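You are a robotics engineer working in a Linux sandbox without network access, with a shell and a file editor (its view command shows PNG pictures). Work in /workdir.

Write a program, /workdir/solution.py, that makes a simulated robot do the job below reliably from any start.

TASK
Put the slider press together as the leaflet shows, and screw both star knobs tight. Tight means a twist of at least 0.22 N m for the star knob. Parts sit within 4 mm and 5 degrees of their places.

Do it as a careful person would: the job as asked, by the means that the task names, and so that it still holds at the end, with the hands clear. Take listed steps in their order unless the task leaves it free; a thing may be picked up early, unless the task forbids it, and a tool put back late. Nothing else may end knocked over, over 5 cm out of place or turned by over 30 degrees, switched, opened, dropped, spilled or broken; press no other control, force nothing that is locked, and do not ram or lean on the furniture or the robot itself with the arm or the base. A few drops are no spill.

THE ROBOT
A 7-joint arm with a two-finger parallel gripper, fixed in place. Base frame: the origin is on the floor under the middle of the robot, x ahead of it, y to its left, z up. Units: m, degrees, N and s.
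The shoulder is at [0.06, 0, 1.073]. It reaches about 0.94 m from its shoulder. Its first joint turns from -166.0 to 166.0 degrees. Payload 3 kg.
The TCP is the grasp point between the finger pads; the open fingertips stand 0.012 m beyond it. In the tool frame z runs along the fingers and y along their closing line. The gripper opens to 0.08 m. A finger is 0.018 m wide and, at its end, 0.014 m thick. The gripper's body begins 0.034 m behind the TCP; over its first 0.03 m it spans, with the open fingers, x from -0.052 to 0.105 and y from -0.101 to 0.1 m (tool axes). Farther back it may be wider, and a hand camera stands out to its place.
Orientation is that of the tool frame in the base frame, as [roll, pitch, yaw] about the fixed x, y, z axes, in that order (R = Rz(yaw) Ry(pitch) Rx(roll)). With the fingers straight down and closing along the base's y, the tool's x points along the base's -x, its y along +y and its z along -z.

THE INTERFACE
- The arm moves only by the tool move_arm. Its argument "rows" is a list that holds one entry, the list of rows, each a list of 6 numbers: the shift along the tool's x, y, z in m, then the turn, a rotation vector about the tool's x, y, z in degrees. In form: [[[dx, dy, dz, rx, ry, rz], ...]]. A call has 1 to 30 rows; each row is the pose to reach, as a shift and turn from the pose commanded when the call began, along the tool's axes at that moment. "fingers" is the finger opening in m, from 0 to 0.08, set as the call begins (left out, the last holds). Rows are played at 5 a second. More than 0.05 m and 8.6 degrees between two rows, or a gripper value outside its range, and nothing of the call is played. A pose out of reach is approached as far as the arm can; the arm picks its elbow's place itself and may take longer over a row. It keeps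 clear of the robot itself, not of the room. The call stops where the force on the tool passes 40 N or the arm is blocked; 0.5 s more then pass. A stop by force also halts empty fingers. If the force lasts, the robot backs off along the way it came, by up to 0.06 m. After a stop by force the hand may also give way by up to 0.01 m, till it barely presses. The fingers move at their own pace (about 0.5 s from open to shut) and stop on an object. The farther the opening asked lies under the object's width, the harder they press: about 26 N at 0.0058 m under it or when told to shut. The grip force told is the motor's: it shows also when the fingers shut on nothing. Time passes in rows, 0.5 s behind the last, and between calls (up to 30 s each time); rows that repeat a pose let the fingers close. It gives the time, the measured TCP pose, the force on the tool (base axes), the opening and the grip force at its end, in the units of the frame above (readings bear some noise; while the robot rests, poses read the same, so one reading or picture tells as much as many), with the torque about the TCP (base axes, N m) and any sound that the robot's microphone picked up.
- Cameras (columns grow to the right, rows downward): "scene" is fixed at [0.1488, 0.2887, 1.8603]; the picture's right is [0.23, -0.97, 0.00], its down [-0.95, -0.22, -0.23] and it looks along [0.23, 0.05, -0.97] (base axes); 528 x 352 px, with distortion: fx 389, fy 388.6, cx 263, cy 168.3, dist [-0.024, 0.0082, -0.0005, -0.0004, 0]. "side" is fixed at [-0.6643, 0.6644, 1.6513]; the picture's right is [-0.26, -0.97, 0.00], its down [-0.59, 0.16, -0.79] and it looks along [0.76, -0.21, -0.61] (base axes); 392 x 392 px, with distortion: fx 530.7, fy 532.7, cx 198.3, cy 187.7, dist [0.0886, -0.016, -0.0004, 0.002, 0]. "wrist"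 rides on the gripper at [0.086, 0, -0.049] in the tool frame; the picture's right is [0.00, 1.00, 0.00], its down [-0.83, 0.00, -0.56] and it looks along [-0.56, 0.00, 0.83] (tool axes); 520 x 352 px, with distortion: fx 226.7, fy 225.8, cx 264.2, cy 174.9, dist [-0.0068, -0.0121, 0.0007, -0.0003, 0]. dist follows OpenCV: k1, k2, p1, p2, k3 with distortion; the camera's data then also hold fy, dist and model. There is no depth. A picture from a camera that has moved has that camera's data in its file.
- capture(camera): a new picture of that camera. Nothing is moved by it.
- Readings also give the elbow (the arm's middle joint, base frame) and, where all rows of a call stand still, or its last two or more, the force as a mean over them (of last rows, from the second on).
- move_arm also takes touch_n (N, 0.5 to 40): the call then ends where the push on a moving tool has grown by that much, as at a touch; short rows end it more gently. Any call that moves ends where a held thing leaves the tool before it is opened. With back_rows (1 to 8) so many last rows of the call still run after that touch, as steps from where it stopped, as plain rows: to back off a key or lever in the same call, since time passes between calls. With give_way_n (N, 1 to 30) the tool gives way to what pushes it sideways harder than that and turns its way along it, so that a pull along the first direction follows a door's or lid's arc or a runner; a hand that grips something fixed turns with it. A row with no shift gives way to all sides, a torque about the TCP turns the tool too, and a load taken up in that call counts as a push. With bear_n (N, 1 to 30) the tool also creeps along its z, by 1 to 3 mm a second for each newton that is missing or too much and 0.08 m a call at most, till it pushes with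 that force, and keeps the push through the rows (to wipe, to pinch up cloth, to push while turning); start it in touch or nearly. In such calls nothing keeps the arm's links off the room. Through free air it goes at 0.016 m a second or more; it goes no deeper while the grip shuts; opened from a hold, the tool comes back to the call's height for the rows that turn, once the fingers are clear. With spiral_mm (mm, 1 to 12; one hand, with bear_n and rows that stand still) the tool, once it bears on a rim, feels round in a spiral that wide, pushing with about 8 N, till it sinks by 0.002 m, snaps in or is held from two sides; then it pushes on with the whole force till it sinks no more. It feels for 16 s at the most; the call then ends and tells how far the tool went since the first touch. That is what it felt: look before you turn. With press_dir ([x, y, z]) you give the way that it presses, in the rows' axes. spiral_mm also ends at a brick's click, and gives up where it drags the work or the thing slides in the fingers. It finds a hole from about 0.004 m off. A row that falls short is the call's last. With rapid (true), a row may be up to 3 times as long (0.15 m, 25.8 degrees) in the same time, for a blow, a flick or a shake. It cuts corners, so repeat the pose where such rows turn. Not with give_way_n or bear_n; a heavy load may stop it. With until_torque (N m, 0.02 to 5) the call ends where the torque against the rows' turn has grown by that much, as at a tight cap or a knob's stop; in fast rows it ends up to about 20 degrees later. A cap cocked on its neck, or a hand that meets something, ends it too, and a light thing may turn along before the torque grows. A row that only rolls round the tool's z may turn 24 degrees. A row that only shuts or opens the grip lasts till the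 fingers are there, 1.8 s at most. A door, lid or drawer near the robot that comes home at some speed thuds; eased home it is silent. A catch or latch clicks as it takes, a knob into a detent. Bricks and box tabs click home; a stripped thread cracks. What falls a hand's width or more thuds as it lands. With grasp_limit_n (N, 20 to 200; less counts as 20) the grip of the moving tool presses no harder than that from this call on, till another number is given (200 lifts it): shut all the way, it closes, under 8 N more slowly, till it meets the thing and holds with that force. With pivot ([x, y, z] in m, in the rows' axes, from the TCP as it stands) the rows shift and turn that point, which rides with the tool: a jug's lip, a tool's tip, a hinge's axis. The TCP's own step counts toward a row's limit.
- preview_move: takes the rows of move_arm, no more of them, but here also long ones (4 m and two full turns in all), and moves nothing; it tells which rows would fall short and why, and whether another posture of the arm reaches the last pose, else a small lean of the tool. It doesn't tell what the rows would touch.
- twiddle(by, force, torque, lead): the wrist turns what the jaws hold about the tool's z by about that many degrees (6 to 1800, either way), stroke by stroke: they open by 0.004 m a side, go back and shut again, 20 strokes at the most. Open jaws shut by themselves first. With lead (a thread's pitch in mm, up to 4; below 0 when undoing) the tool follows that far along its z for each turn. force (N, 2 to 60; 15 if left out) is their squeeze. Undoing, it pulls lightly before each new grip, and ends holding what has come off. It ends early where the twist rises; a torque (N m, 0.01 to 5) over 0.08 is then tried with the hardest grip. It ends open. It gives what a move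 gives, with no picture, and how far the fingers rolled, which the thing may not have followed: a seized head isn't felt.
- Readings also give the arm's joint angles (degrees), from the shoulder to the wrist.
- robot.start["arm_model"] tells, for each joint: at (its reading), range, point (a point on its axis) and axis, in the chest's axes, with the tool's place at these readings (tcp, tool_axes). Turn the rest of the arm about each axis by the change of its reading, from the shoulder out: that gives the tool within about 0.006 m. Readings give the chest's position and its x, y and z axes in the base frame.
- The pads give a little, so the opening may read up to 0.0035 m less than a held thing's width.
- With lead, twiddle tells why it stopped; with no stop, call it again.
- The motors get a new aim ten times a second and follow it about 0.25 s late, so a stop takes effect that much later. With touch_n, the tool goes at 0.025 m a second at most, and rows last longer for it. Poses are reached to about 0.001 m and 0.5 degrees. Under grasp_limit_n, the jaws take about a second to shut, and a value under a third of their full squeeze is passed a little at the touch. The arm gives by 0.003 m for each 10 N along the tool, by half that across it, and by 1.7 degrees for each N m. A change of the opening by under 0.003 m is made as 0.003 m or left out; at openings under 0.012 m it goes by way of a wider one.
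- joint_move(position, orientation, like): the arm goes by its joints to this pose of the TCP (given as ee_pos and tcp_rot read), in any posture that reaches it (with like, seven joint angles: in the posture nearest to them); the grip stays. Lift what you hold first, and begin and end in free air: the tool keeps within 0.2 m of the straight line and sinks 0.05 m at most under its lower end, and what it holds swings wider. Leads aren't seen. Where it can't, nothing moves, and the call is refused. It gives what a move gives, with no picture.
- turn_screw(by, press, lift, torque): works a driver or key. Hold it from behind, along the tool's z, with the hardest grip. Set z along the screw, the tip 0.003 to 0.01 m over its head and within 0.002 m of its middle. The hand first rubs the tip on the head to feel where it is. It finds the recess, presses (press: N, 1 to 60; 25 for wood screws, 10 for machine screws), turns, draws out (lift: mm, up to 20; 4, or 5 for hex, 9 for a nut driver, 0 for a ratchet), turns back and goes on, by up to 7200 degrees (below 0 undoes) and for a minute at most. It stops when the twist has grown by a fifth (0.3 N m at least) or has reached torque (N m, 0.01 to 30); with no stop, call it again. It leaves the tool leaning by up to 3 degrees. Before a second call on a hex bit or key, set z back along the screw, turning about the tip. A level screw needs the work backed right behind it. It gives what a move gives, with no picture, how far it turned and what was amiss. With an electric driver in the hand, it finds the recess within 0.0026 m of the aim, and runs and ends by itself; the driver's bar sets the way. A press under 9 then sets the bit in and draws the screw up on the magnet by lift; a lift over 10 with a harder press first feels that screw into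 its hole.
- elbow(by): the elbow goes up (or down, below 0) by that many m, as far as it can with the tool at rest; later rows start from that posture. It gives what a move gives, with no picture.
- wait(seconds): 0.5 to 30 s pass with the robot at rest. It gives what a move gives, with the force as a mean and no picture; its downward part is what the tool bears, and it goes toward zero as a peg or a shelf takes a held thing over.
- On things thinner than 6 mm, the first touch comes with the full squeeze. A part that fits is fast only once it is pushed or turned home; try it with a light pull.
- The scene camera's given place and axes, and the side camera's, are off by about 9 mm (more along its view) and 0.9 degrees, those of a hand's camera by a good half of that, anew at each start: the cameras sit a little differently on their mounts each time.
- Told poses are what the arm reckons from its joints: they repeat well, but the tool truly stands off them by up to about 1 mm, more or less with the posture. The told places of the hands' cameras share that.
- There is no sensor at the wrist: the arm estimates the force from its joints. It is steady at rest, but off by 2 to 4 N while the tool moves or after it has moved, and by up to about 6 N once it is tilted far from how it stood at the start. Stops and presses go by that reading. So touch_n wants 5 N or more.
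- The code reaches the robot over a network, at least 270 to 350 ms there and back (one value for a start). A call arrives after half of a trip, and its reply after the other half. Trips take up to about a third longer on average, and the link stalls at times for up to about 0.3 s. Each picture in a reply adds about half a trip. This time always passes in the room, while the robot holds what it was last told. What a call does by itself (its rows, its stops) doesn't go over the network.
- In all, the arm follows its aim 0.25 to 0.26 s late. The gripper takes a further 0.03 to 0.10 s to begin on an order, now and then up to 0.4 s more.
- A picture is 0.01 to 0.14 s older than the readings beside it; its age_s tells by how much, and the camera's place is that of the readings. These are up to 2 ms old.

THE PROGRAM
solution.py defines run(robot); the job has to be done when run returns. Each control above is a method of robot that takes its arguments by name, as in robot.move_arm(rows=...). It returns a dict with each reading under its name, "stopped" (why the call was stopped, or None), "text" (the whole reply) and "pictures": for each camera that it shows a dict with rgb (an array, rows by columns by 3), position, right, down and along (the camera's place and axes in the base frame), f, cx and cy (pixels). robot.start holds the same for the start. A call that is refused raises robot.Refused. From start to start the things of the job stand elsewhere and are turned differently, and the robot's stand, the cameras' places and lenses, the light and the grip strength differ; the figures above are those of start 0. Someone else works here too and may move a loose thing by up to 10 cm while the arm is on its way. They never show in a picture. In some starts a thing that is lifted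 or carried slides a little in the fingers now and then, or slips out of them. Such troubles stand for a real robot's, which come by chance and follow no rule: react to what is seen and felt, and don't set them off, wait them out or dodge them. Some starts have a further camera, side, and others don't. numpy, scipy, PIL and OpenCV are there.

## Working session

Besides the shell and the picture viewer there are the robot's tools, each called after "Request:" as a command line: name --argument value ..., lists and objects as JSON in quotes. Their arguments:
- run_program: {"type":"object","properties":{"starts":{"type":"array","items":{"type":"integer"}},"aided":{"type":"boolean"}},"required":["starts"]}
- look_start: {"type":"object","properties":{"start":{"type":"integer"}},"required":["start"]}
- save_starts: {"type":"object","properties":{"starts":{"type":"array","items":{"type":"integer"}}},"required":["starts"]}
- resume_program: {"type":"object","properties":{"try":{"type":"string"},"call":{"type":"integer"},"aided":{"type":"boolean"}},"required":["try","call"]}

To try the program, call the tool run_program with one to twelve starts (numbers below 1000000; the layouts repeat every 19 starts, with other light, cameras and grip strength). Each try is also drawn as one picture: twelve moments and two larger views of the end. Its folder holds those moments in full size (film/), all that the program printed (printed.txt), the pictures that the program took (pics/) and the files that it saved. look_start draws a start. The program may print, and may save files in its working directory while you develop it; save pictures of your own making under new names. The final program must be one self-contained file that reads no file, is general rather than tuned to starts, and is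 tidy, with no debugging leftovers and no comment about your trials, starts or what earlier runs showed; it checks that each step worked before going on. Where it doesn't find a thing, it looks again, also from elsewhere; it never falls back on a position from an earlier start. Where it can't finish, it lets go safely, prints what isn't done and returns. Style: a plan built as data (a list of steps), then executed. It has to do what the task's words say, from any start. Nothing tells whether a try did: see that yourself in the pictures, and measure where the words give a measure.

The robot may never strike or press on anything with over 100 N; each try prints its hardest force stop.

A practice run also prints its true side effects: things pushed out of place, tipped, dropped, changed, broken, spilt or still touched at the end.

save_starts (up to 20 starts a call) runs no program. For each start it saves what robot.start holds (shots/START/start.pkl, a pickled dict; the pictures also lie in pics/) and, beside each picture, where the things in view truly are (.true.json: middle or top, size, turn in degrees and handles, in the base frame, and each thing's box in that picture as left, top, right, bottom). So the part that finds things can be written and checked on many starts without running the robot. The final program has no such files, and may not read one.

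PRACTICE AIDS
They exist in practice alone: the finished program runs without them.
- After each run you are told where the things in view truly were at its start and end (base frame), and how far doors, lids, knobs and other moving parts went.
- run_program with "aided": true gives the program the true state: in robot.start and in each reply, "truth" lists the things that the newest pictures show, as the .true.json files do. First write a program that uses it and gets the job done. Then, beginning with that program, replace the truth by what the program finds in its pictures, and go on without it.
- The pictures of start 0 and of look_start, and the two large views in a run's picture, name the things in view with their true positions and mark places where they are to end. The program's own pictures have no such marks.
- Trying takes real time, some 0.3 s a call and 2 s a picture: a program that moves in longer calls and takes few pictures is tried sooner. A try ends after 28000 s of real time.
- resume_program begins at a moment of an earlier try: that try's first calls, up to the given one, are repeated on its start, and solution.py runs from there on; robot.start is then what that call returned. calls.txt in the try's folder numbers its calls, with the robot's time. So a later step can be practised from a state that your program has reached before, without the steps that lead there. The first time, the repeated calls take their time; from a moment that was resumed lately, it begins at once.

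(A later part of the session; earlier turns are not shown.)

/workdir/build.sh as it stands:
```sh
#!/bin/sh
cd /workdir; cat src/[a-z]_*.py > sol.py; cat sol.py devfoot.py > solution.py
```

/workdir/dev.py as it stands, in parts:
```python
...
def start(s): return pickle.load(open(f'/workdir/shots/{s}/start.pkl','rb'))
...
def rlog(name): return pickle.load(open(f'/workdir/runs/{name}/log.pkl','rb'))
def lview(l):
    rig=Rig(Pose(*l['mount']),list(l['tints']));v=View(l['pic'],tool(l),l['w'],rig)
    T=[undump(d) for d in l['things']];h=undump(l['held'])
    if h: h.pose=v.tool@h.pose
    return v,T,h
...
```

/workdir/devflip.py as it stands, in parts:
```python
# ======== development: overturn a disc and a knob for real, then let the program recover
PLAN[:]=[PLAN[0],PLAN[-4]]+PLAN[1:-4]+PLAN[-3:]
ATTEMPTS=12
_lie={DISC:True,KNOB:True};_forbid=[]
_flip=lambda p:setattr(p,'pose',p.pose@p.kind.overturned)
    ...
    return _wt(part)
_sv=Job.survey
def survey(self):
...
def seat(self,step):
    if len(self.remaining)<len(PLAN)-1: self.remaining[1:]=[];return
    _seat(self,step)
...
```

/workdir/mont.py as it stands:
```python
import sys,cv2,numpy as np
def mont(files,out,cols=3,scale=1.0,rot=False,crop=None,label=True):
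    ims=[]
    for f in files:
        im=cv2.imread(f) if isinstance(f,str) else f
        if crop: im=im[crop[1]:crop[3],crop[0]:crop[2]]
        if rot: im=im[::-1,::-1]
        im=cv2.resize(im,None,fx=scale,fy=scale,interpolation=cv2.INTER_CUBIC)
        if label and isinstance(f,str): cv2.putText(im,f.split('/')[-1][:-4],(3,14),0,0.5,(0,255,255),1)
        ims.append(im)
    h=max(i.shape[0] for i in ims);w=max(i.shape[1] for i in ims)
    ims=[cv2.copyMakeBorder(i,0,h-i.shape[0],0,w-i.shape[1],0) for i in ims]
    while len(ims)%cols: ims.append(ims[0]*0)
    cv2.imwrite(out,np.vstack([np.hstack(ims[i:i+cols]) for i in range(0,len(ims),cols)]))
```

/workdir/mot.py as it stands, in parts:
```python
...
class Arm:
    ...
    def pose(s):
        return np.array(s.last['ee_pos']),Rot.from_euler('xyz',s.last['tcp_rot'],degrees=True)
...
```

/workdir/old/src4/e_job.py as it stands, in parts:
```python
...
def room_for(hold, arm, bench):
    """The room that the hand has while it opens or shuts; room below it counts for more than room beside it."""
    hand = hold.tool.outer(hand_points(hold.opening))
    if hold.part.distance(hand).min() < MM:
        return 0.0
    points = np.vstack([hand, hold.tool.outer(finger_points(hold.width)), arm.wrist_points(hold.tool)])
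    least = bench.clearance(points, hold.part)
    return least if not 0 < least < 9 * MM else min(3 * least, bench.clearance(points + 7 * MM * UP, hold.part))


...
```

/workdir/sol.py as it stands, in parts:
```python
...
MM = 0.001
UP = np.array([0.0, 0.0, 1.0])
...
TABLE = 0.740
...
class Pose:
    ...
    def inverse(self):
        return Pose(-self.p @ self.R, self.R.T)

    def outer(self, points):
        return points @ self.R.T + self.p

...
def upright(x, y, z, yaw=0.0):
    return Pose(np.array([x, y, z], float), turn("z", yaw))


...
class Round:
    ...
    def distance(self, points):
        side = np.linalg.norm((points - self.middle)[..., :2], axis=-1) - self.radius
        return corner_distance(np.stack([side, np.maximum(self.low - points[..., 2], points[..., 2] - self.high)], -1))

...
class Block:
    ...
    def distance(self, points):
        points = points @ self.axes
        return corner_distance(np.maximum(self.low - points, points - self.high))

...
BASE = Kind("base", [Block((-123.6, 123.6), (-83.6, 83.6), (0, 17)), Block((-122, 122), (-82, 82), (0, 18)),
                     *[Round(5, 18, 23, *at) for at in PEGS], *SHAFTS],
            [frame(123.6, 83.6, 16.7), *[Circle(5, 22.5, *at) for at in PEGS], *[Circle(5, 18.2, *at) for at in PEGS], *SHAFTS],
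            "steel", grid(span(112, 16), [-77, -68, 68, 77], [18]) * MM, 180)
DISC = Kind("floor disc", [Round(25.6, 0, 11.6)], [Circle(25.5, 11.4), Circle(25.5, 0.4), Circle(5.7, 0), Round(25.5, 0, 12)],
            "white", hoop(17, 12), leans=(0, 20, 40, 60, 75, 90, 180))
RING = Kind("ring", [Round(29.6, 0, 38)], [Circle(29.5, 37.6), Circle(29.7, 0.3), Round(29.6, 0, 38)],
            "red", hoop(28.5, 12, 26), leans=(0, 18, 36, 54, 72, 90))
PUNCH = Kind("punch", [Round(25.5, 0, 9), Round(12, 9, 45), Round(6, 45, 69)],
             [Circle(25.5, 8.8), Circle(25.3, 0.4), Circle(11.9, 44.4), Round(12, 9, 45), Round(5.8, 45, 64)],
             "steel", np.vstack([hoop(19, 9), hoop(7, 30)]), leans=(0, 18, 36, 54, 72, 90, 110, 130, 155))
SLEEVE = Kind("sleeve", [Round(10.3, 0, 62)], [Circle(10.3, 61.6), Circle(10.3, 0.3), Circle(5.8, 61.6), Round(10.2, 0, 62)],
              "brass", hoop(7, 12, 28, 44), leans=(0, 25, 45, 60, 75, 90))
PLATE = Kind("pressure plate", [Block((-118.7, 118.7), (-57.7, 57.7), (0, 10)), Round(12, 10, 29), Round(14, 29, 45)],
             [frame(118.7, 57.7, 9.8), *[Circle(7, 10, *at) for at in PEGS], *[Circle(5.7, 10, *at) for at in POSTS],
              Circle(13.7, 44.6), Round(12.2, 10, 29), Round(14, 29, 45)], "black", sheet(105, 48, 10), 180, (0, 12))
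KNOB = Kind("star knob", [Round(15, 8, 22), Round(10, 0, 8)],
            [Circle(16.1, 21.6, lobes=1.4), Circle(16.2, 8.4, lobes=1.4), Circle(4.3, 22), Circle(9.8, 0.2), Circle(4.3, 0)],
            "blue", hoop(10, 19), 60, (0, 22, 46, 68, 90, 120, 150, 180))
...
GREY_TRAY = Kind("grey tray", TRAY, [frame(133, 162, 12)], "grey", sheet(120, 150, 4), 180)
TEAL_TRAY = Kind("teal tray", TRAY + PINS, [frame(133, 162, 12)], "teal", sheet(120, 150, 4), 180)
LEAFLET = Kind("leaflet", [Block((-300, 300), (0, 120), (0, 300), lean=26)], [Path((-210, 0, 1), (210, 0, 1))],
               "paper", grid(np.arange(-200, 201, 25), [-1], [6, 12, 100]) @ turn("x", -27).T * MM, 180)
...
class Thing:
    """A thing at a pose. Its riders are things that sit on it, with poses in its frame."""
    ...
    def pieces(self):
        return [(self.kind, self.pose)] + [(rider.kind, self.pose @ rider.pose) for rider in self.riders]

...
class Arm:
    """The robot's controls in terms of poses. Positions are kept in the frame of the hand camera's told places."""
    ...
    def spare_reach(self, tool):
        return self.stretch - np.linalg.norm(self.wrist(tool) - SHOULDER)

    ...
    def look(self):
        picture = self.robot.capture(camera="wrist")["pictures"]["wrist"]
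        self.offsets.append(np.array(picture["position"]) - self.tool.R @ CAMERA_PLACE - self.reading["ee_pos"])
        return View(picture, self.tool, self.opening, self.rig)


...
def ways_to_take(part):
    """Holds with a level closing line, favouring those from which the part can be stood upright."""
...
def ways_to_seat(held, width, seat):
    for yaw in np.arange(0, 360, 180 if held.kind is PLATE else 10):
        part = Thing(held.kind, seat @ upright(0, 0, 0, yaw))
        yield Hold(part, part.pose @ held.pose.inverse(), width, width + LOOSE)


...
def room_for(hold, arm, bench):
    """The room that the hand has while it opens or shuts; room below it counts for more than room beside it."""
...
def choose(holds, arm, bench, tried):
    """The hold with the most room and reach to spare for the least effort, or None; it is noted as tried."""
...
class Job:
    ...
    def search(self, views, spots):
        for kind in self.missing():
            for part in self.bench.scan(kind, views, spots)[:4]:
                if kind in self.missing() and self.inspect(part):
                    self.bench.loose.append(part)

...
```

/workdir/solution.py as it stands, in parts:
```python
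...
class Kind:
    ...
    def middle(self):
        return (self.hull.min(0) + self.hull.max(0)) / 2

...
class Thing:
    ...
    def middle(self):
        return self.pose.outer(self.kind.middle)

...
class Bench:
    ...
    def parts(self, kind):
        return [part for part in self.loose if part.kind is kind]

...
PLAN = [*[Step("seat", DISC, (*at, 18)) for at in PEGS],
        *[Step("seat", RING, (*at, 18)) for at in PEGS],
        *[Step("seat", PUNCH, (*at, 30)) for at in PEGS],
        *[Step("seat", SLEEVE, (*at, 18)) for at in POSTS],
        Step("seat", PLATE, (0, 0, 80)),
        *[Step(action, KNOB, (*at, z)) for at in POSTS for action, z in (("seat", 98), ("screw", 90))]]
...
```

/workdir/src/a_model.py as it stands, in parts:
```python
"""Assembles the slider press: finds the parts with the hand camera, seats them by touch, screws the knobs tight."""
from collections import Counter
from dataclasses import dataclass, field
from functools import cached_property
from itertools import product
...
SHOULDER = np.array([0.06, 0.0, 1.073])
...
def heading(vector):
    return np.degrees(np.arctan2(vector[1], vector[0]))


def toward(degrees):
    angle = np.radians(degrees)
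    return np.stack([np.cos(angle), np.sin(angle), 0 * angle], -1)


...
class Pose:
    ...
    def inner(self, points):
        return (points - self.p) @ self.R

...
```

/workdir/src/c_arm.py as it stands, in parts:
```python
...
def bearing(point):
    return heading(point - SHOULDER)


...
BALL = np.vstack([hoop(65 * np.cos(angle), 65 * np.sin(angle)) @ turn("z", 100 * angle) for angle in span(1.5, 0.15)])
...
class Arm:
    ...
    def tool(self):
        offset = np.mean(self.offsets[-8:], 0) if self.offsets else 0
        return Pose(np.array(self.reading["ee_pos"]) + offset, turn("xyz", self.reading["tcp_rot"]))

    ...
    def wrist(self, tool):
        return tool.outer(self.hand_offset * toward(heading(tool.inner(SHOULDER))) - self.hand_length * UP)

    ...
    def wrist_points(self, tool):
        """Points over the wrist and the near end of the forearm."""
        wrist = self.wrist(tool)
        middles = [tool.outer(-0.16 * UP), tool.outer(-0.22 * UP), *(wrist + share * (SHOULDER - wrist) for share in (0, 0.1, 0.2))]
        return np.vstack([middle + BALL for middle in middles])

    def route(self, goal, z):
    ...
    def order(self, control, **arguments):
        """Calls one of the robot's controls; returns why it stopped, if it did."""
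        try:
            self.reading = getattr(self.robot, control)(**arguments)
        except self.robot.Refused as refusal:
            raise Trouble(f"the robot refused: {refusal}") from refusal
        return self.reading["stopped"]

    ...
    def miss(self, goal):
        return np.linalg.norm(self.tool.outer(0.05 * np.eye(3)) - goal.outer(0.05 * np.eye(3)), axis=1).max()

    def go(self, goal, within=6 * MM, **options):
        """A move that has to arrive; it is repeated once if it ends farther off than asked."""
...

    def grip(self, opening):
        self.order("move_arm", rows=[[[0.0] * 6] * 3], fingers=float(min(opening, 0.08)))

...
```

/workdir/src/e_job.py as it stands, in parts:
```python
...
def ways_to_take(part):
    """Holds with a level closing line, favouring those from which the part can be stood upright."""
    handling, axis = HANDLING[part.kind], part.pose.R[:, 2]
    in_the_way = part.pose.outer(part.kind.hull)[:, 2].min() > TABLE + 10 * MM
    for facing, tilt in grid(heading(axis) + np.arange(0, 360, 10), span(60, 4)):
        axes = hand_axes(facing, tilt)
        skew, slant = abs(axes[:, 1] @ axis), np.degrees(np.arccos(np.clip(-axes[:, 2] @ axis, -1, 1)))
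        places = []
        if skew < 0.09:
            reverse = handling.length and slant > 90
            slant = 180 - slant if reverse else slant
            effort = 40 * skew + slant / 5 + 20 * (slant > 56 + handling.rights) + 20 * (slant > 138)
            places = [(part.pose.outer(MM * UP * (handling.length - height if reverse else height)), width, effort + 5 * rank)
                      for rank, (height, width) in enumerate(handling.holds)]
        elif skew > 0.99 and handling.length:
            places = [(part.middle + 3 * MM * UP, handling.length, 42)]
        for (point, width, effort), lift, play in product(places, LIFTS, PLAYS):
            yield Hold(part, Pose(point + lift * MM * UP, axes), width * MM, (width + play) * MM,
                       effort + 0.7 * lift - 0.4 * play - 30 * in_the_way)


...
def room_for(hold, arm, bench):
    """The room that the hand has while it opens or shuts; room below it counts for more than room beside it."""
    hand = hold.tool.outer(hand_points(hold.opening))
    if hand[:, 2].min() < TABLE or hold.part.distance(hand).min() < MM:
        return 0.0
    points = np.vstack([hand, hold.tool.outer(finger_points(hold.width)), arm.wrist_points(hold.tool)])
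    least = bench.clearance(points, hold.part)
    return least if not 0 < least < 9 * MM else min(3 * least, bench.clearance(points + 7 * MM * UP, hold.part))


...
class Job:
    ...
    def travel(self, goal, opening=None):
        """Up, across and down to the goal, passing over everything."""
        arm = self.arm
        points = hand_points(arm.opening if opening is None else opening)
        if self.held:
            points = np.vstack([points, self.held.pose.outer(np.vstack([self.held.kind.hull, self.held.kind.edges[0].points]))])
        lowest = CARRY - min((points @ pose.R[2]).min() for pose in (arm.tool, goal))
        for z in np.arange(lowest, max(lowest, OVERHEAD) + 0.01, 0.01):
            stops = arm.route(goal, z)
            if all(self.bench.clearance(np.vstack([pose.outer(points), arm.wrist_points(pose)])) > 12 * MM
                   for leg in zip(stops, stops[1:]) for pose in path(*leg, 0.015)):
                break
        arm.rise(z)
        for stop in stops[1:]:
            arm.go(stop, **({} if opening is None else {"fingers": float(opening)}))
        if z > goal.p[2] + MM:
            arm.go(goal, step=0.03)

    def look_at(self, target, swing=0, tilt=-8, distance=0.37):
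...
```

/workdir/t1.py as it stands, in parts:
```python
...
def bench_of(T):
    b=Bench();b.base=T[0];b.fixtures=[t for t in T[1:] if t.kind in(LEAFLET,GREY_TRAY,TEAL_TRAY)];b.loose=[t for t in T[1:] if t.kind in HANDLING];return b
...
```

```bash
cd /workdir
python - <<'E'
def edit(p,*pairs):
    s=open(p).read()
    for a,b in pairs:
        assert s.count(a)==1,(s.count(a),a)
        s=s.replace(a,b)
    open(p,'w').write(s)
edit('src/e_job.py',
("20 * (slant > 56 + handling.rights)","20 * (slant > 56 + handling.rights) + 20 * (slant > 138)"),
("    if hold.part.distance(hand).min() < MM:","    if hand[:, 2].min() < TABLE or hold.part.distance(hand).min() < MM:"))
E
cat > mkresume.py <<'E'
# prints a dev footer that restores the bench as it was at a logged look
from dev import *
r,n=sys.argv[1],int(sys.argv[2]);l=[l for l in rlog(r) if l['n']<=n][-1]
def plain(d): return (d[0],d[1].tolist(),d[2].tolist(),[plain(x) for x in d[3]])
am={k:np.array(v).tolist() for k,v in start(int(r.split('start')[1])%19)['arm_model'].items()}
print(f'''
_S={dict(things=[plain(t) for t in l['things']],mount=[m.tolist() for m in l['mount']],tints=np.array(l['tints'])[-9:].tolist(),am=am)!r}
_K={{k.name:k for k in (BASE,DISC,RING,PUNCH,SLEEVE,PLATE,KNOB,GREY_TRAY,TEAL_TRAY,LEAFLET)}}
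_un=lambda d:Thing(_K[d[0]],Pose(np.array(d[1]),np.array(d[2])),[_un(x) for x in d[3]])
_ji2=Job.__init__
def __init__(self,robot):
    robot.start=dict(robot.start);robot.start.setdefault('arm_model',_S['am']);_ji2(self,robot)
    T=[_un(d) for d in _S['things']];b=self.bench;b.base=T[0]
    b.fixtures=[t for t in T if t.kind in(GREY_TRAY,TEAL_TRAY,LEAFLET)];b.loose=[t for t in T[1:] if t not in b.fixtures]
    rig=self.arm.rig;rig.mount=Pose(*map(np.array,_S['mount']));rig.table_tints=_S['tints'];rig.calibrated=True
    self.remaining=self.remaining[len(b.base.riders):];self.arm.look()
Job.__init__=__init__''')
E
grep -nE "confirm star|choose.*knob" runs/023_start24/trace.txt | head -3; grep -B1 -m1 "confirm star" runs/023_start24/trace.txt | cut -c1-100
```

```text
425:   choose n=13392 0.6s star knob at [592.0, 132.0, 744.0] lean 0 tool [0.0, 0.0, 18.0] roll 16 tilt 0 w35/49 room 13.0 reach 248 effort -3.8
429:   confirm star knob True d [0.25, 0.88, 0.0] yaw 0.18 at [591.8, 133.3, 744.0] ev 0.83 
433:   choose n=36 0.0s star knob at [518.0, 323.0, 838.0] lean 0 tool [-0.1, -0.2, 18.2] roll 19 tilt 0 w35/44 room 13.8 reach 247 effort 0.0
#291 seat/fetch/look/look capture
   confirm star knob True d [0.25, 0.88, 0.0] yaw 0.18 at [591.8, 133.3, 744.0] ev 0.83 
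```

```bash
cd /workdir; python - <<'E'
s=open('devflip.py').read()
s=s.replace("PLAN[:]=[PLAN[0],PLAN[-4]]+PLAN[1:-4]+PLAN[-3:]\n","").replace("ATTEMPTS=12","ATTEMPTS=9").replace("{DISC:True,KNOB:True}","{KNOB:True}")
i,j=s.index("_sv=Job.survey"),s.index("_ex2=")
s=s[:i]+'''_wk=Job.work
def work(self):
    P=sorted(self.bench.parts(KNOB),key=lambda p:np.linalg.norm(p.middle[:2]-[.592,.133]))
    _forbid.extend(p.middle for p in P[1:]);_flip(P[0]);self.remaining[1:]=self.remaining[2:3];_wk(self)
Job.work=work
'''+s[j:]
s=s.replace("if len(self.remaining)<len(PLAN)-1:","if len(self.remaining)<2:")
open('devflip2.py','w').write(s)
E
./build.sh; python mkresume.py 023_start24 291 >> solution.py; cat devflip2.py >> solution.py; python -c "import solution"; rm -f trace.txt
```

```text
(no output)
```

Request:
resume_program --try "023_start24" --call 290 --aided true

```text
start 24: the program ran to its end; ended at 1036 s after 201 calls; force stops 0; side effects: none; picture: runs/026_start24/film.png
truly, at the start (base frame, m): press base middle [0.443, 0.394, 0.793], turned -43.0 degrees; floor disc middle [0.042, 0.63, 0.746], turned -71.0 degrees; mould ring middle [0.127, 0.724, 0.759], turned 1.0 degrees; patty punch middle [0.38, 0.623, 0.778], turned -45.0 degrees; floor disc middle [0.185, 0.525, 0.75], turned -87.0 degrees; mould ring middle [0.308, 0.551, 0.763], turned -45.0 degrees; patty punch middle [0.595, 0.225, 0.778], turned -46.0 degrees; floor disc middle [0.249, 0.61, 0.75], turned -45.0 degrees; mould ring middle [0.262, 0.74, 0.763], turned -45.0 degrees; patty punch middle [0.815, 0.063, 0.774], turned -40.0 degrees; floor disc middle [0.148, 0.601, 0.75], turned -143.0 degrees; mould ring middle [0.303, 0.664, 0.763], turned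 -120.0 degrees; patty punch middle [0.656, 0.168, 0.778], turned -139.0 degrees; pressure plate middle [0.734, 0.244, 0.767], turned -46.0 degrees; spacer sleeve middle [0.732, -0.025, 0.771], turned 10.0 degrees; spacer sleeve middle [0.546, 0.172, 0.775], turned -30.0 degrees
truly, at the end (base frame, m): press base middle [0.443, 0.394, 0.793], turned -43.0 degrees; floor disc middle [0.382, 0.392, 0.764], turned -106.0 degrees; mould ring middle [0.447, 0.334, 0.777], turned -64.0 degrees; patty punch middle [0.446, 0.334, 0.804], turned -87.0 degrees; floor disc middle [0.44, 0.456, 0.764], turned -151.0 degrees; mould ring middle [0.505, 0.395, 0.777], turned -77.0 degrees; patty punch middle [0.505, 0.396, 0.804], turned -29.0 degrees; floor disc middle [0.447, 0.333, 0.764], turned -97.0 degrees; mould ring middle [0.439, 0.455, 0.777], turned -4.0 degrees; patty punch middle [0.382, 0.393, 0.804], turned 11.0 degrees; floor disc middle [0.504, 0.396, 0.764], turned 177.0 degrees; mould ring middle [0.382, 0.393, 0.777], turned -137.0 degrees; patty punch middle [0.44, 0.455, 0.804], turned -137.0 degrees; pressure plate middle [0.443, 0.394, 0.843], turned -43.0 degrees; spacer sleeve middle [0.367, 0.465, 0.789], turned 67.0 degrees; spacer sleeve middle [0.519, 0.324, 0.789], turned -12.0 degrees
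seat star knob, attempt 1: dev: park it
seat star knob, attempt 2: dev: park it
seat star knob, attempt 3: there is no room to seat the star knob as it is held
seat star knob, attempt 4: there is no room to seat the star knob as it is held
seat star knob, attempt 5: stopped in row 4: the arm was blocked (forearm on something outside); the commanded pose is now the measured one
```

```bash
cd /workdir; grep -nE "!!!|examine|scan|choose|really|touch short" runs/026_start24/trace.txt | cut -c1-170
```

```text
2:   choose n=6696 0.9s star knob at [592.0, 132.0, 774.0] lean 180 tool [0.0, 0.0, -13.0] roll 19 tilt 48 w35/49 room 6.8 reach 75 effort 12.5
11:!!! TROUBLE dev: park it
12:   choose n=3456 4.4s star knob at [747.0, 142.0, 761.0] lean 96 tool [-8.8, 8.8, -1.2] roll 122 tilt 36 w35/44 room 1.2 reach 24 effort 24.0
17:   touch short 4.0 lateral before [0.6, 0.0] after [1.1, -0.2]
39:   scan star knob 89 5s [([734.0, 145.0, 759.0], 21)]
47:   examine star knob False d [0.0, 0.5, 0.8] at [734.0, 145.3, 759.5] ev 0.43 
48:   really lean 25 True
70:   scan star knob 700 19s [([729.0, 148.0, 761.0], 88)]
77:   examine star knob True d [1.2, -0.1, 1.8] at [730.5, 148.0, 762.9] ev 0.70 
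78:   really lean 90 True
79:   choose n=372 0.1s star knob at [744.0, 134.0, 763.0] lean 90 tool [-10.8, 11.1, 2.4] roll 122 tilt 48 w35/49 room 10.5 reach 154 effort 4.6
87:!!! TROUBLE dev: park it
88:   choose n=10368 5.5s star knob at [298.0, 656.0, 746.0] lean 12 tool [0.1, 1.0, 15.6] roll 20 tilt 31 w35/44 room 8.0 reach 169 effort 3.0
93:   touch short -2.3 lateral before [-0.4, 0.3] after [0.4, -0.5]
114:   examine star knob True d [-0.4, 8.8, 0.0] at [298.1, 658.7, 755.0] ev 0.84 
115:   really lean 180 True
116:!!! OVERTURNED NOW
117:   choose n=6696 1.5s star knob at [298.0, 658.0, 766.0] lean 180 tool [0.0, 0.0, -6.0] roll 73 tilt 48 w35/49 room 3.8 reach 26 effort 47.4
125:   choose n=36 0.0s None
126:!!! TROUBLE there is no room to seat the star knob as it is held
127:   choose n=3456 4.3s None
132:   touch short -0.3 lateral before [-0.1, -0.3] after [0.4, -0.1]
153:   examine star knob True d [-0.7, 8.6, 0.0] at [297.8, 658.2, 755.0] ev 0.84 
154:   really lean 180 False
155:   choose n=6696 1.5s star knob at [298.0, 658.0, 766.0] lean 180 tool [0.0, 0.0, -6.0] roll 103 tilt 48 w35/49 room 3.8 reach 103 effort 47.5
163:   choose n=36 0.0s None
164:!!! TROUBLE there is no room to seat the star knob as it is held
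165:   choose n=3456 4.7s star knob at [721.0, 119.0, 761.0] lean 96 tool [-4.2, 4.2, -0.9] roll 124 tilt 36 w35/44 room 3.3 reach 48 effort 24.0
170:   touch short 3.6 lateral before [0.3, 0.5] after [-0.4, -0.2]
192:   scan star knob 89 5s [([713.0, 125.0, 762.0], 91)]
200:   examine star knob True d [-0.5, 0.4, 0.7] at [712.5, 125.4, 762.8] ev 0.68 
201:   really lean 89 False
202:   choose n=372 0.1s star knob at [720.0, 118.0, 763.0] lean 89 tool [-11.0, 10.9, 2.8] roll 124 tilt 52 w35/49 room 13.3 reach 183 effort 3.5
208:!!! TROUBLE stopped in row 4: the arm was blocked (forearm on something outside); the commanded pose is now the measured one
222:   choose n=372 0.1s star knob at [720.0, 118.0, 763.0] lean 89 tool [-11.2, 10.7, 2.8] roll -55 tilt 32 w35/49 room 13.4 reach 179 effort 7.5
230:   choose n=36 0.0s star knob at [518.0, 324.0, 838.0] lean 0 tool [1.7, 1.8, 15.9] roll 15 tilt 57 w35/44 room 10.4 reach 36 effort 0.0
242:   touch short 1.6 lateral before [0.3, 0.5] after [0.4, -1.2]
244:   touch short 1.6 lateral before [0.0, 0.0] after [-0.1, 0.0]
```

```bash
cd /workdir; sed -n 202,209p runs/026_start24/trace.txt | cut -c1-330; ls runs/026_start24 runs/026_start24/film; grep -n "blocked" -B3 runs/026_start24/calls.txt | cut -c1-200 | tail -5; python - <<'E'
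from dev import *
am=start(5)['arm_model']
for k,v in am.items(): print(k,np.round(np.array(v,float),3).tolist())
E
```

```text
   choose n=372 0.1s star knob at [720.0, 118.0, 763.0] lean 89 tool [-11.0, 10.9, 2.8] roll 124 tilt 52 w35/49 room 13.3 reach 183 effort 3.5
#166 t966 seat/seat/fetch/travel move_arm {'rows': '9:[-31.3, 2.6, 9.0, 6.7, 51.8, -13.5]', 'fingers': 0.049} -> [710.6, 127.4, 880.2] [-179.9, -52.1, -44.8] F[0.7, 2.0, -0.7] T[-0.32, 0.15, -0.07] w48.6 g0 j[-100.0, -68.0, 114.0, 116.0, 21.0, 15.0, -113.0]  
#167 t967 seat/seat/fetch/travel move_arm {'rows': '2:[-36.2, -0.6, 26.8, 0.0, -0.1, -0.1]'} -> [709.2, 129.1, 834.8] [180.0, -52.1, -44.7] F[0.4, 0.9, 0.4] T[-0.2, 0.16, 0.19] w48.6 g0 j[-102.0, -72.0, 118.0, 114.0, 22.0, 13.0, -110.0]  
#168 seat/seat/fetch/look/look capture
   confirm star knob True d [-0.17, 0.11, 0.0] yaw -1.37 at [720.2, 117.8, 762.6] ev 0.65 
#169 t970 seat/seat/fetch move_arm {'rows': '4:[-30.8, -0.6, 25.0, 0.0, -0.1, -0.0]', 'touch_n': 12} -> [714.5, 126.4, 805.0] [-178.5, -52.3, -46.3] F[1.4, 1.0, -0.5] T[-0.23, 0.24, 0.05] w48.6 g0 j[-104.0, -75.0, 120.0, 112.0, 22.0, 12.0, -107.0] stopped in row 4: the arm was blocked (forearm on something outside); the commande
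!!! TROUBLE stopped in row 4: the arm was blocked (forearm on something outside); the commanded pose is now the measured one
#170 t972 survey/find_base/look_at/travel/rise move_arm {'rows': '3:[59.8, -1.2, -46.2, 0.0, 0.0, 0.0]'} -> [714.3, 127.9, 879.6] [-178.7, -52.2, -46.0] F[0.7, 1.5, 0.0] T[-0.28, 0.32, -0.1] w48.6 g0 j[-101.0, -67.0, 115.0, 116.0, 19.0, 15.0, -111.0]  
runs/026_start24:
calls.txt
film
film.png
log.pkl
pics
printed.txt
solution.py
trace.txt

runs/026_start24/film:
00_0s.png
01_72s.png
02_97s.png
03_137s.png
04_173s.png
05_253s.png
06_317s.png
07_435s.png
08_539s.png
09_757s.png
10_889s.png
11_1036s.png
at [9.63, -30.38, 0.69, 146.45, 0.43, 63.87, 10.21]
range [[-164.0, 164.0], [-99.0, 99.0], [-164.0, 164.0], [6.0, 174.0], [-164.0, 164.0], [-33.0, 179.0], [-209.0, 119.0]]
point [[0.06, 0.0, 0.0], [0.06, 0.0, 0.0], [-0.098, -0.027, 0.273], [-0.028, -0.014, 0.314], [0.348, 0.053, 0.22], [0.348, 0.053, 0.22], [0.434, 0.069, 0.113]]
axis [[0.0, 0.0, 1.0], [-0.167, 0.986, 0.0], [-0.499, -0.085, 0.863], [-0.178, 0.984, -0.006], [0.884, 0.157, -0.439], [-0.174, 0.985, 0.001], [0.001, 0.001, -1.0]]
slides [0.0, 0.0, 0.0, 0.0, 0.0, 0.0, 0.0]
tcp [0.434, 0.069, 0.013]
tool_axes [[-1.0, 0.003, -0.001], [0.003, 1.0, 0.001], [0.001, 0.001, -1.0]]
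```

```bash
cd /workdir; cat > t4.py <<'E'
from dev import *
import re,glob
am=start(5)['arm_model']
def fk(j):
    P=np.array(am['point']+[am['tcp']],float);A=np.array(am['axis'],float)
    for i in range(7):
        R=Rotation.from_rotvec(A[i]/np.linalg.norm(A[i])*np.radians(j[i]-am['at'][i])).as_matrix()
        P[i+1:]=(P[i+1:]-P[i])@R.T+P[i];A[i+1:]=A[i+1:]@R.T
    return P+[0,0,1.073]
def swivel(P):
    s,e,w=P[0],P[3],P[4];a=(w-s)/np.linalg.norm(w-s);o=e-s-a*((e-s)@a);u=UP-a*a[2]
    return np.degrees(np.arctan2(np.cross(u,o)@a,u@o))
for r in sys.argv[1:]:
    S=[]
    for l in open(f'runs/{r}/trace.txt'):
        m=re.search(r' j(\[[^]]*\])',l)
        if m: P=fk(eval(m[1]));S.append((int(l[1:].split()[0]),swivel(P),P[3,2],P[4,2]))
    S=np.array(S);k=abs(S[:,1]).argmax()
    print(r,'swivel pct',np.percentile(abs(S[:,1]),[50,90,100]).round(),'at',S[k],'min elbow z %.2f wrist z %.2f'%(S[:,2].min(),S[:,3].min()))
    if len(sys.argv)==2: print(' '.join('%d:%.0f'%tuple(x[:2]) for x in S[::4]))
E
python t4.py 026_start24; python t4.py 023_start22 023_start24 023_start26 023_start28 023_start29 023_start37 024_start23 024_start30 024_start31
```

```text
026_start24 swivel pct [28. 54. 63.] at [183.   -63.48   1.15   1.01] min elbow z 1.09 wrist z 0.89
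2:2 7:3 11:31 15:-6 23:2 30:10 37:13 45:15 52:6 60:24 68:13 73:15 77:21 82:14 90:29 98:30 103:31 107:30 112:10 120:26 128:26 133:29 137:46 142:22 150:-28 157:-29 164:-29 170:-58 177:-55 184:-63 189:-63 195:-42 199:-43
023_start22 swivel pct [ 7. 21. 33.] at [151.    32.68   1.19   1.1 ] min elbow z 1.11 wrist z 0.96
023_start24 swivel pct [ 6. 17. 21.] at [116.    21.17   1.19   1.01] min elbow z 1.13 wrist z 0.96
023_start26 swivel pct [10. 21. 35.] at [65.   34.64  1.17  1.1 ] min elbow z 1.08 wrist z 0.93
023_start28 swivel pct [ 5. 12. 26.] at [285.    25.67   1.25   1.06] min elbow z 1.02 wrist z 0.88
023_start29 swivel pct [ 5. 11. 17.] at [167.   -17.39   1.22   1.08] min elbow z 1.11 wrist z 0.96
023_start37 swivel pct [ 9. 16. 29.] at [254.    29.05   1.28   0.97] min elbow z 1.08 wrist z 0.91
024_start23 swivel pct [ 5. 14. 45.] at [388.    45.19   1.19   0.93] min elbow z 1.10 wrist z 0.93
024_start30 swivel pct [ 4. 10. 51.] at [404.   -50.75   1.22   0.97] min elbow z 1.11 wrist z 0.95
024_start31 swivel pct [ 8. 22. 31.] at [424.    31.11   1.13   1.02] min elbow z 1.08 wrist z 0.93
```

```bash
cd /workdir; cat > t5.py <<'E'
import sys;sys.argv=sys.argv[:1]
from t4 import *
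l=[l for l in rlog('026_start24') if l['n']<=168][-1];v,T,h=lview(l)
P=fk([-104.0, -75.0, 120.0, 112.0, 22.0, 12.0, -107.0]);print(P[[3,4,6,7]])
pts=np.vstack([p.outer(k.hull) for t in T for k,p in t.pieces()]);names=[k.name for t in T for k,p in t.pieces() for _ in k.hull]
for s in (0,.1,.2,.3,.4,.6,.8,1):
    c=P[4]+s*(P[3]-P[4]);d=np.linalg.norm(pts-c,axis=1);print(s,c,'%.3f'%d.min(),names[d.argmin()],pts[d.argmin()])
E
python t5.py
```

```text
[[0.21 0.29 1.11]
 [0.53 0.19 0.91]
 [0.66 0.18 0.87]
 [0.72 0.13 0.81]]
0 [0.53 0.19 0.91] 0.117 pressure plate [0.49 0.27 0.83]
0.1 [0.5  0.2  0.93] 0.121 pressure plate [0.49 0.27 0.83]
0.2 [0.46 0.21 0.95] 0.137 pressure plate [0.49 0.27 0.83]
0.3 [0.43 0.22 0.97] 0.161 pressure plate [0.49 0.27 0.83]
0.4 [0.4  0.23 0.99] 0.186 punch [0.44 0.33 0.84]
0.6 [0.33 0.25 1.03] 0.234 punch [0.44 0.33 0.84]
0.8 [0.27 0.27 1.07] 0.284 punch [0.38 0.39 0.84]
1 [0.21 0.29 1.11] 0.337 pressure plate [0.32 0.43 0.83]
```

```bash
cd /workdir; python - <<'E'
def edit(p,*pairs):
    s=open(p).read()
    for a,b in pairs:
        assert s.count(a)==1,(s.count(a),a)
        s=s.replace(a,b)
    open(p,'w').write(s)
edit('src/c_arm.py',
('''        wrist = self.wrist(tool)
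        middles = [tool.outer(-0.16 * UP), tool.outer(-0.22 * UP), *(wrist + share * (SHOULDER - wrist) for share in (0, 0.1, 0.2))]
        return np.vstack([middle + BALL for middle in middles])
''','''        wrist, aside = self.wrist(tool), tool.R @ toward(heading(tool.inner(SHOULDER)) + 90)
        forearm = [wrist + share * (SHOULDER - wrist) + side * aside for share in (0, 0.1, 0.2) for side in (-0.06, 0.06)]
        return np.vstack([middle + BALL for middle in (tool.outer(-0.16 * UP), tool.outer(-0.22 * UP), *forearm)])
'''),
('''    def grip(self, opening):''','''    def raise_elbow(self):
        """Brings an elbow that has swung aside back up, so that the forearm passes high over the table."""
        if abs((self.reading["elbow"] - SHOULDER) @ toward(bearing(self.wrist(self.tool)) + 90)) > 0.1:
            with suppress(Trouble):
                self.order("elbow", by=0.2)

    def grip(self, opening):'''))
edit('src/a_model.py',("from collections import Counter\n","from collections import Counter\nfrom contextlib import suppress\n"))
edit('src/e_job.py',('''        if z > goal.p[2] + MM:
            arm.go(goal, step=0.03)
''','''        arm.raise_elbow()
        if arm.miss(goal) > 3 * MM:
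            arm.go(goal, step=0.03)
'''))
E
./build.sh; cat t1.py; python -c "
from dev import *
print([k for k in start(0).keys()])"
```

```text
from dev import *
import time,types
class R: 
    def __init__(s,k): s.start=start(k)
def bench_of(T):
    b=Bench();b.base=T[0];b.fixtures=[t for t in T[1:] if t.kind in(LEAFLET,GREY_TRAY,TEAL_TRAY)];b.loose=[t for t in T[1:] if t.kind in HANDLING];return b
def desc(h,arm,bench): return h and '%s at %s lean %.0f tool %s roll %.0f tilt %.0f w%.0f/%.0f room %.1f reach %.0f effort %.1f'%(h.part.kind.name,h.part.pose.p*1000,h.part.pose.lean,(h.tool.p-h.part.pose.p)*1000,roll_of(h.tool),180-h.tool.lean,h.width*1000,h.opening*1000,room_for(h,arm,bench)*1000,arm.spare_reach(h.tool)*1000,h.effort)
if __name__=='__main__':
  for name,k in (('015_start1',1),('015_start2',2),('015_start9',9)):
    L=rlog(name);l=[l for l in L if 'fetch' in l['tag']][0];v,T,h=lview(l);b=bench_of(T);arm=Arm(R(k));print(name)
    for step in PLAN:
        if step.action!='seat': continue
        t=time.time();H=[h for p in b.parts(step.kind) for h in ways_to_take(p)];t1=time.time();h=choose(H,arm,b,[]);print('%d %.1f %.1f'%(len(H),t1-t,time.time()-t1),desc(h,arm,b))
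        if not h: continue
        b.loose.remove(h.part);held=Thing(step.kind,h.tool.inverse()@h.part.pose)
        t=time.time();g=choose(ways_to_seat(held,h.width,b.base.pose@upright(*np.array(step.place)*MM)),arm,b,[]);print('        %.1f'%(time.time()-t),desc(g,arm,b))
        b.base.riders.append(Thing(step.kind,upright(*np.array(step.place)*MM)))
['stopped', 'text', 'time', 'ee_pos', 'tcp_rot', 'contact_force', 'ft_torque', 'grip_width', 'gripper_force', 'joint angles', 'elbow', 'chest position', 'chest axes', 'pictures', 'arm_model']
```

```bash
cd /workdir; cat > t6.py <<'E'
from t1 import *
for name in sys.argv[1:]:
    L=rlog(name);l=[l for l in L if 'fetch' in l['tag']][0];v,T,h=lview(l);b=bench_of(T);arm=Arm(R(int(name.split('start')[1])%19));out=[];t=time.time()
    for step in PLAN:
        if step.action!='seat': continue
        h=choose([h for p in b.parts(step.kind) for h in ways_to_take(p)],arm,b,[])
        if not h: out.append('NONE '+step.kind.name);continue
        r=room_for(h,arm,b)*1000
        if r<6 or h.tool.lean<165: out.append('take %s tilt %.0f room %.1f reach %.0f'%(step.kind.name,180-h.tool.lean,r,arm.spare_reach(h.tool)*1000))
        b.loose.remove(h.part);held=Thing(step.kind,h.tool.inverse()@h.part.pose)
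        g=choose(ways_to_seat(held,h.width,b.base.pose@upright(*np.array(step.place)*MM)),arm,b,[])
        if not g: out.append('NOSEAT '+step.kind.name)
        elif room_for(g,arm,b)<.005: out.append('seat %s room %.1f'%(step.kind.name,room_for(g,arm,b)*1000))
        b.base.riders.append(Thing(step.kind,upright(*np.array(step.place)*MM)))
    print(name,'%.0fs'%(time.time()-t),out,flush=True)
E
python t6.py 018_start1 018_start2 018_start6 018_start9 023_start22 023_start24 023_start26 023_start28 023_start29 023_start37 024_start23 024_start30 024_start31
```

```text
018_start1 49s ['take floor disc tilt 0 room 4.5 reach 133', 'take ring tilt 16 room 15.9 reach 19']
018_start2 51s ['take floor disc tilt 0 room 5.8 reach 220']
018_start6 44s []
018_start9 40s ['take sleeve tilt 20 room 30.0 reach 21', 'take pressure plate tilt 16 room 15.5 reach 17', 'take star knob tilt 40 room 8.0 reach 3']
023_start22 41s []
023_start24 43s []
023_start26 43s []
023_start28 40s ['take sleeve tilt 20 room 30.0 reach 20', 'take pressure plate tilt 16 room 15.7 reach 16', 'take star knob tilt 40 room 10.6 reach 3']
023_start29 40s []
023_start37 41s ['take punch tilt 32 room 19.1 reach 19', 'seat punch room 3.2', 'take star knob tilt 0 room 5.8 reach 192']
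024_start23 41s ['take ring tilt 16 room 11.4 reach 19']
024_start30 42s []
024_start31 41s []
```

```bash
cd /workdir; ./build.sh; python -c "import solution"; rm -f trace.txt
```

```text
(no output)
```

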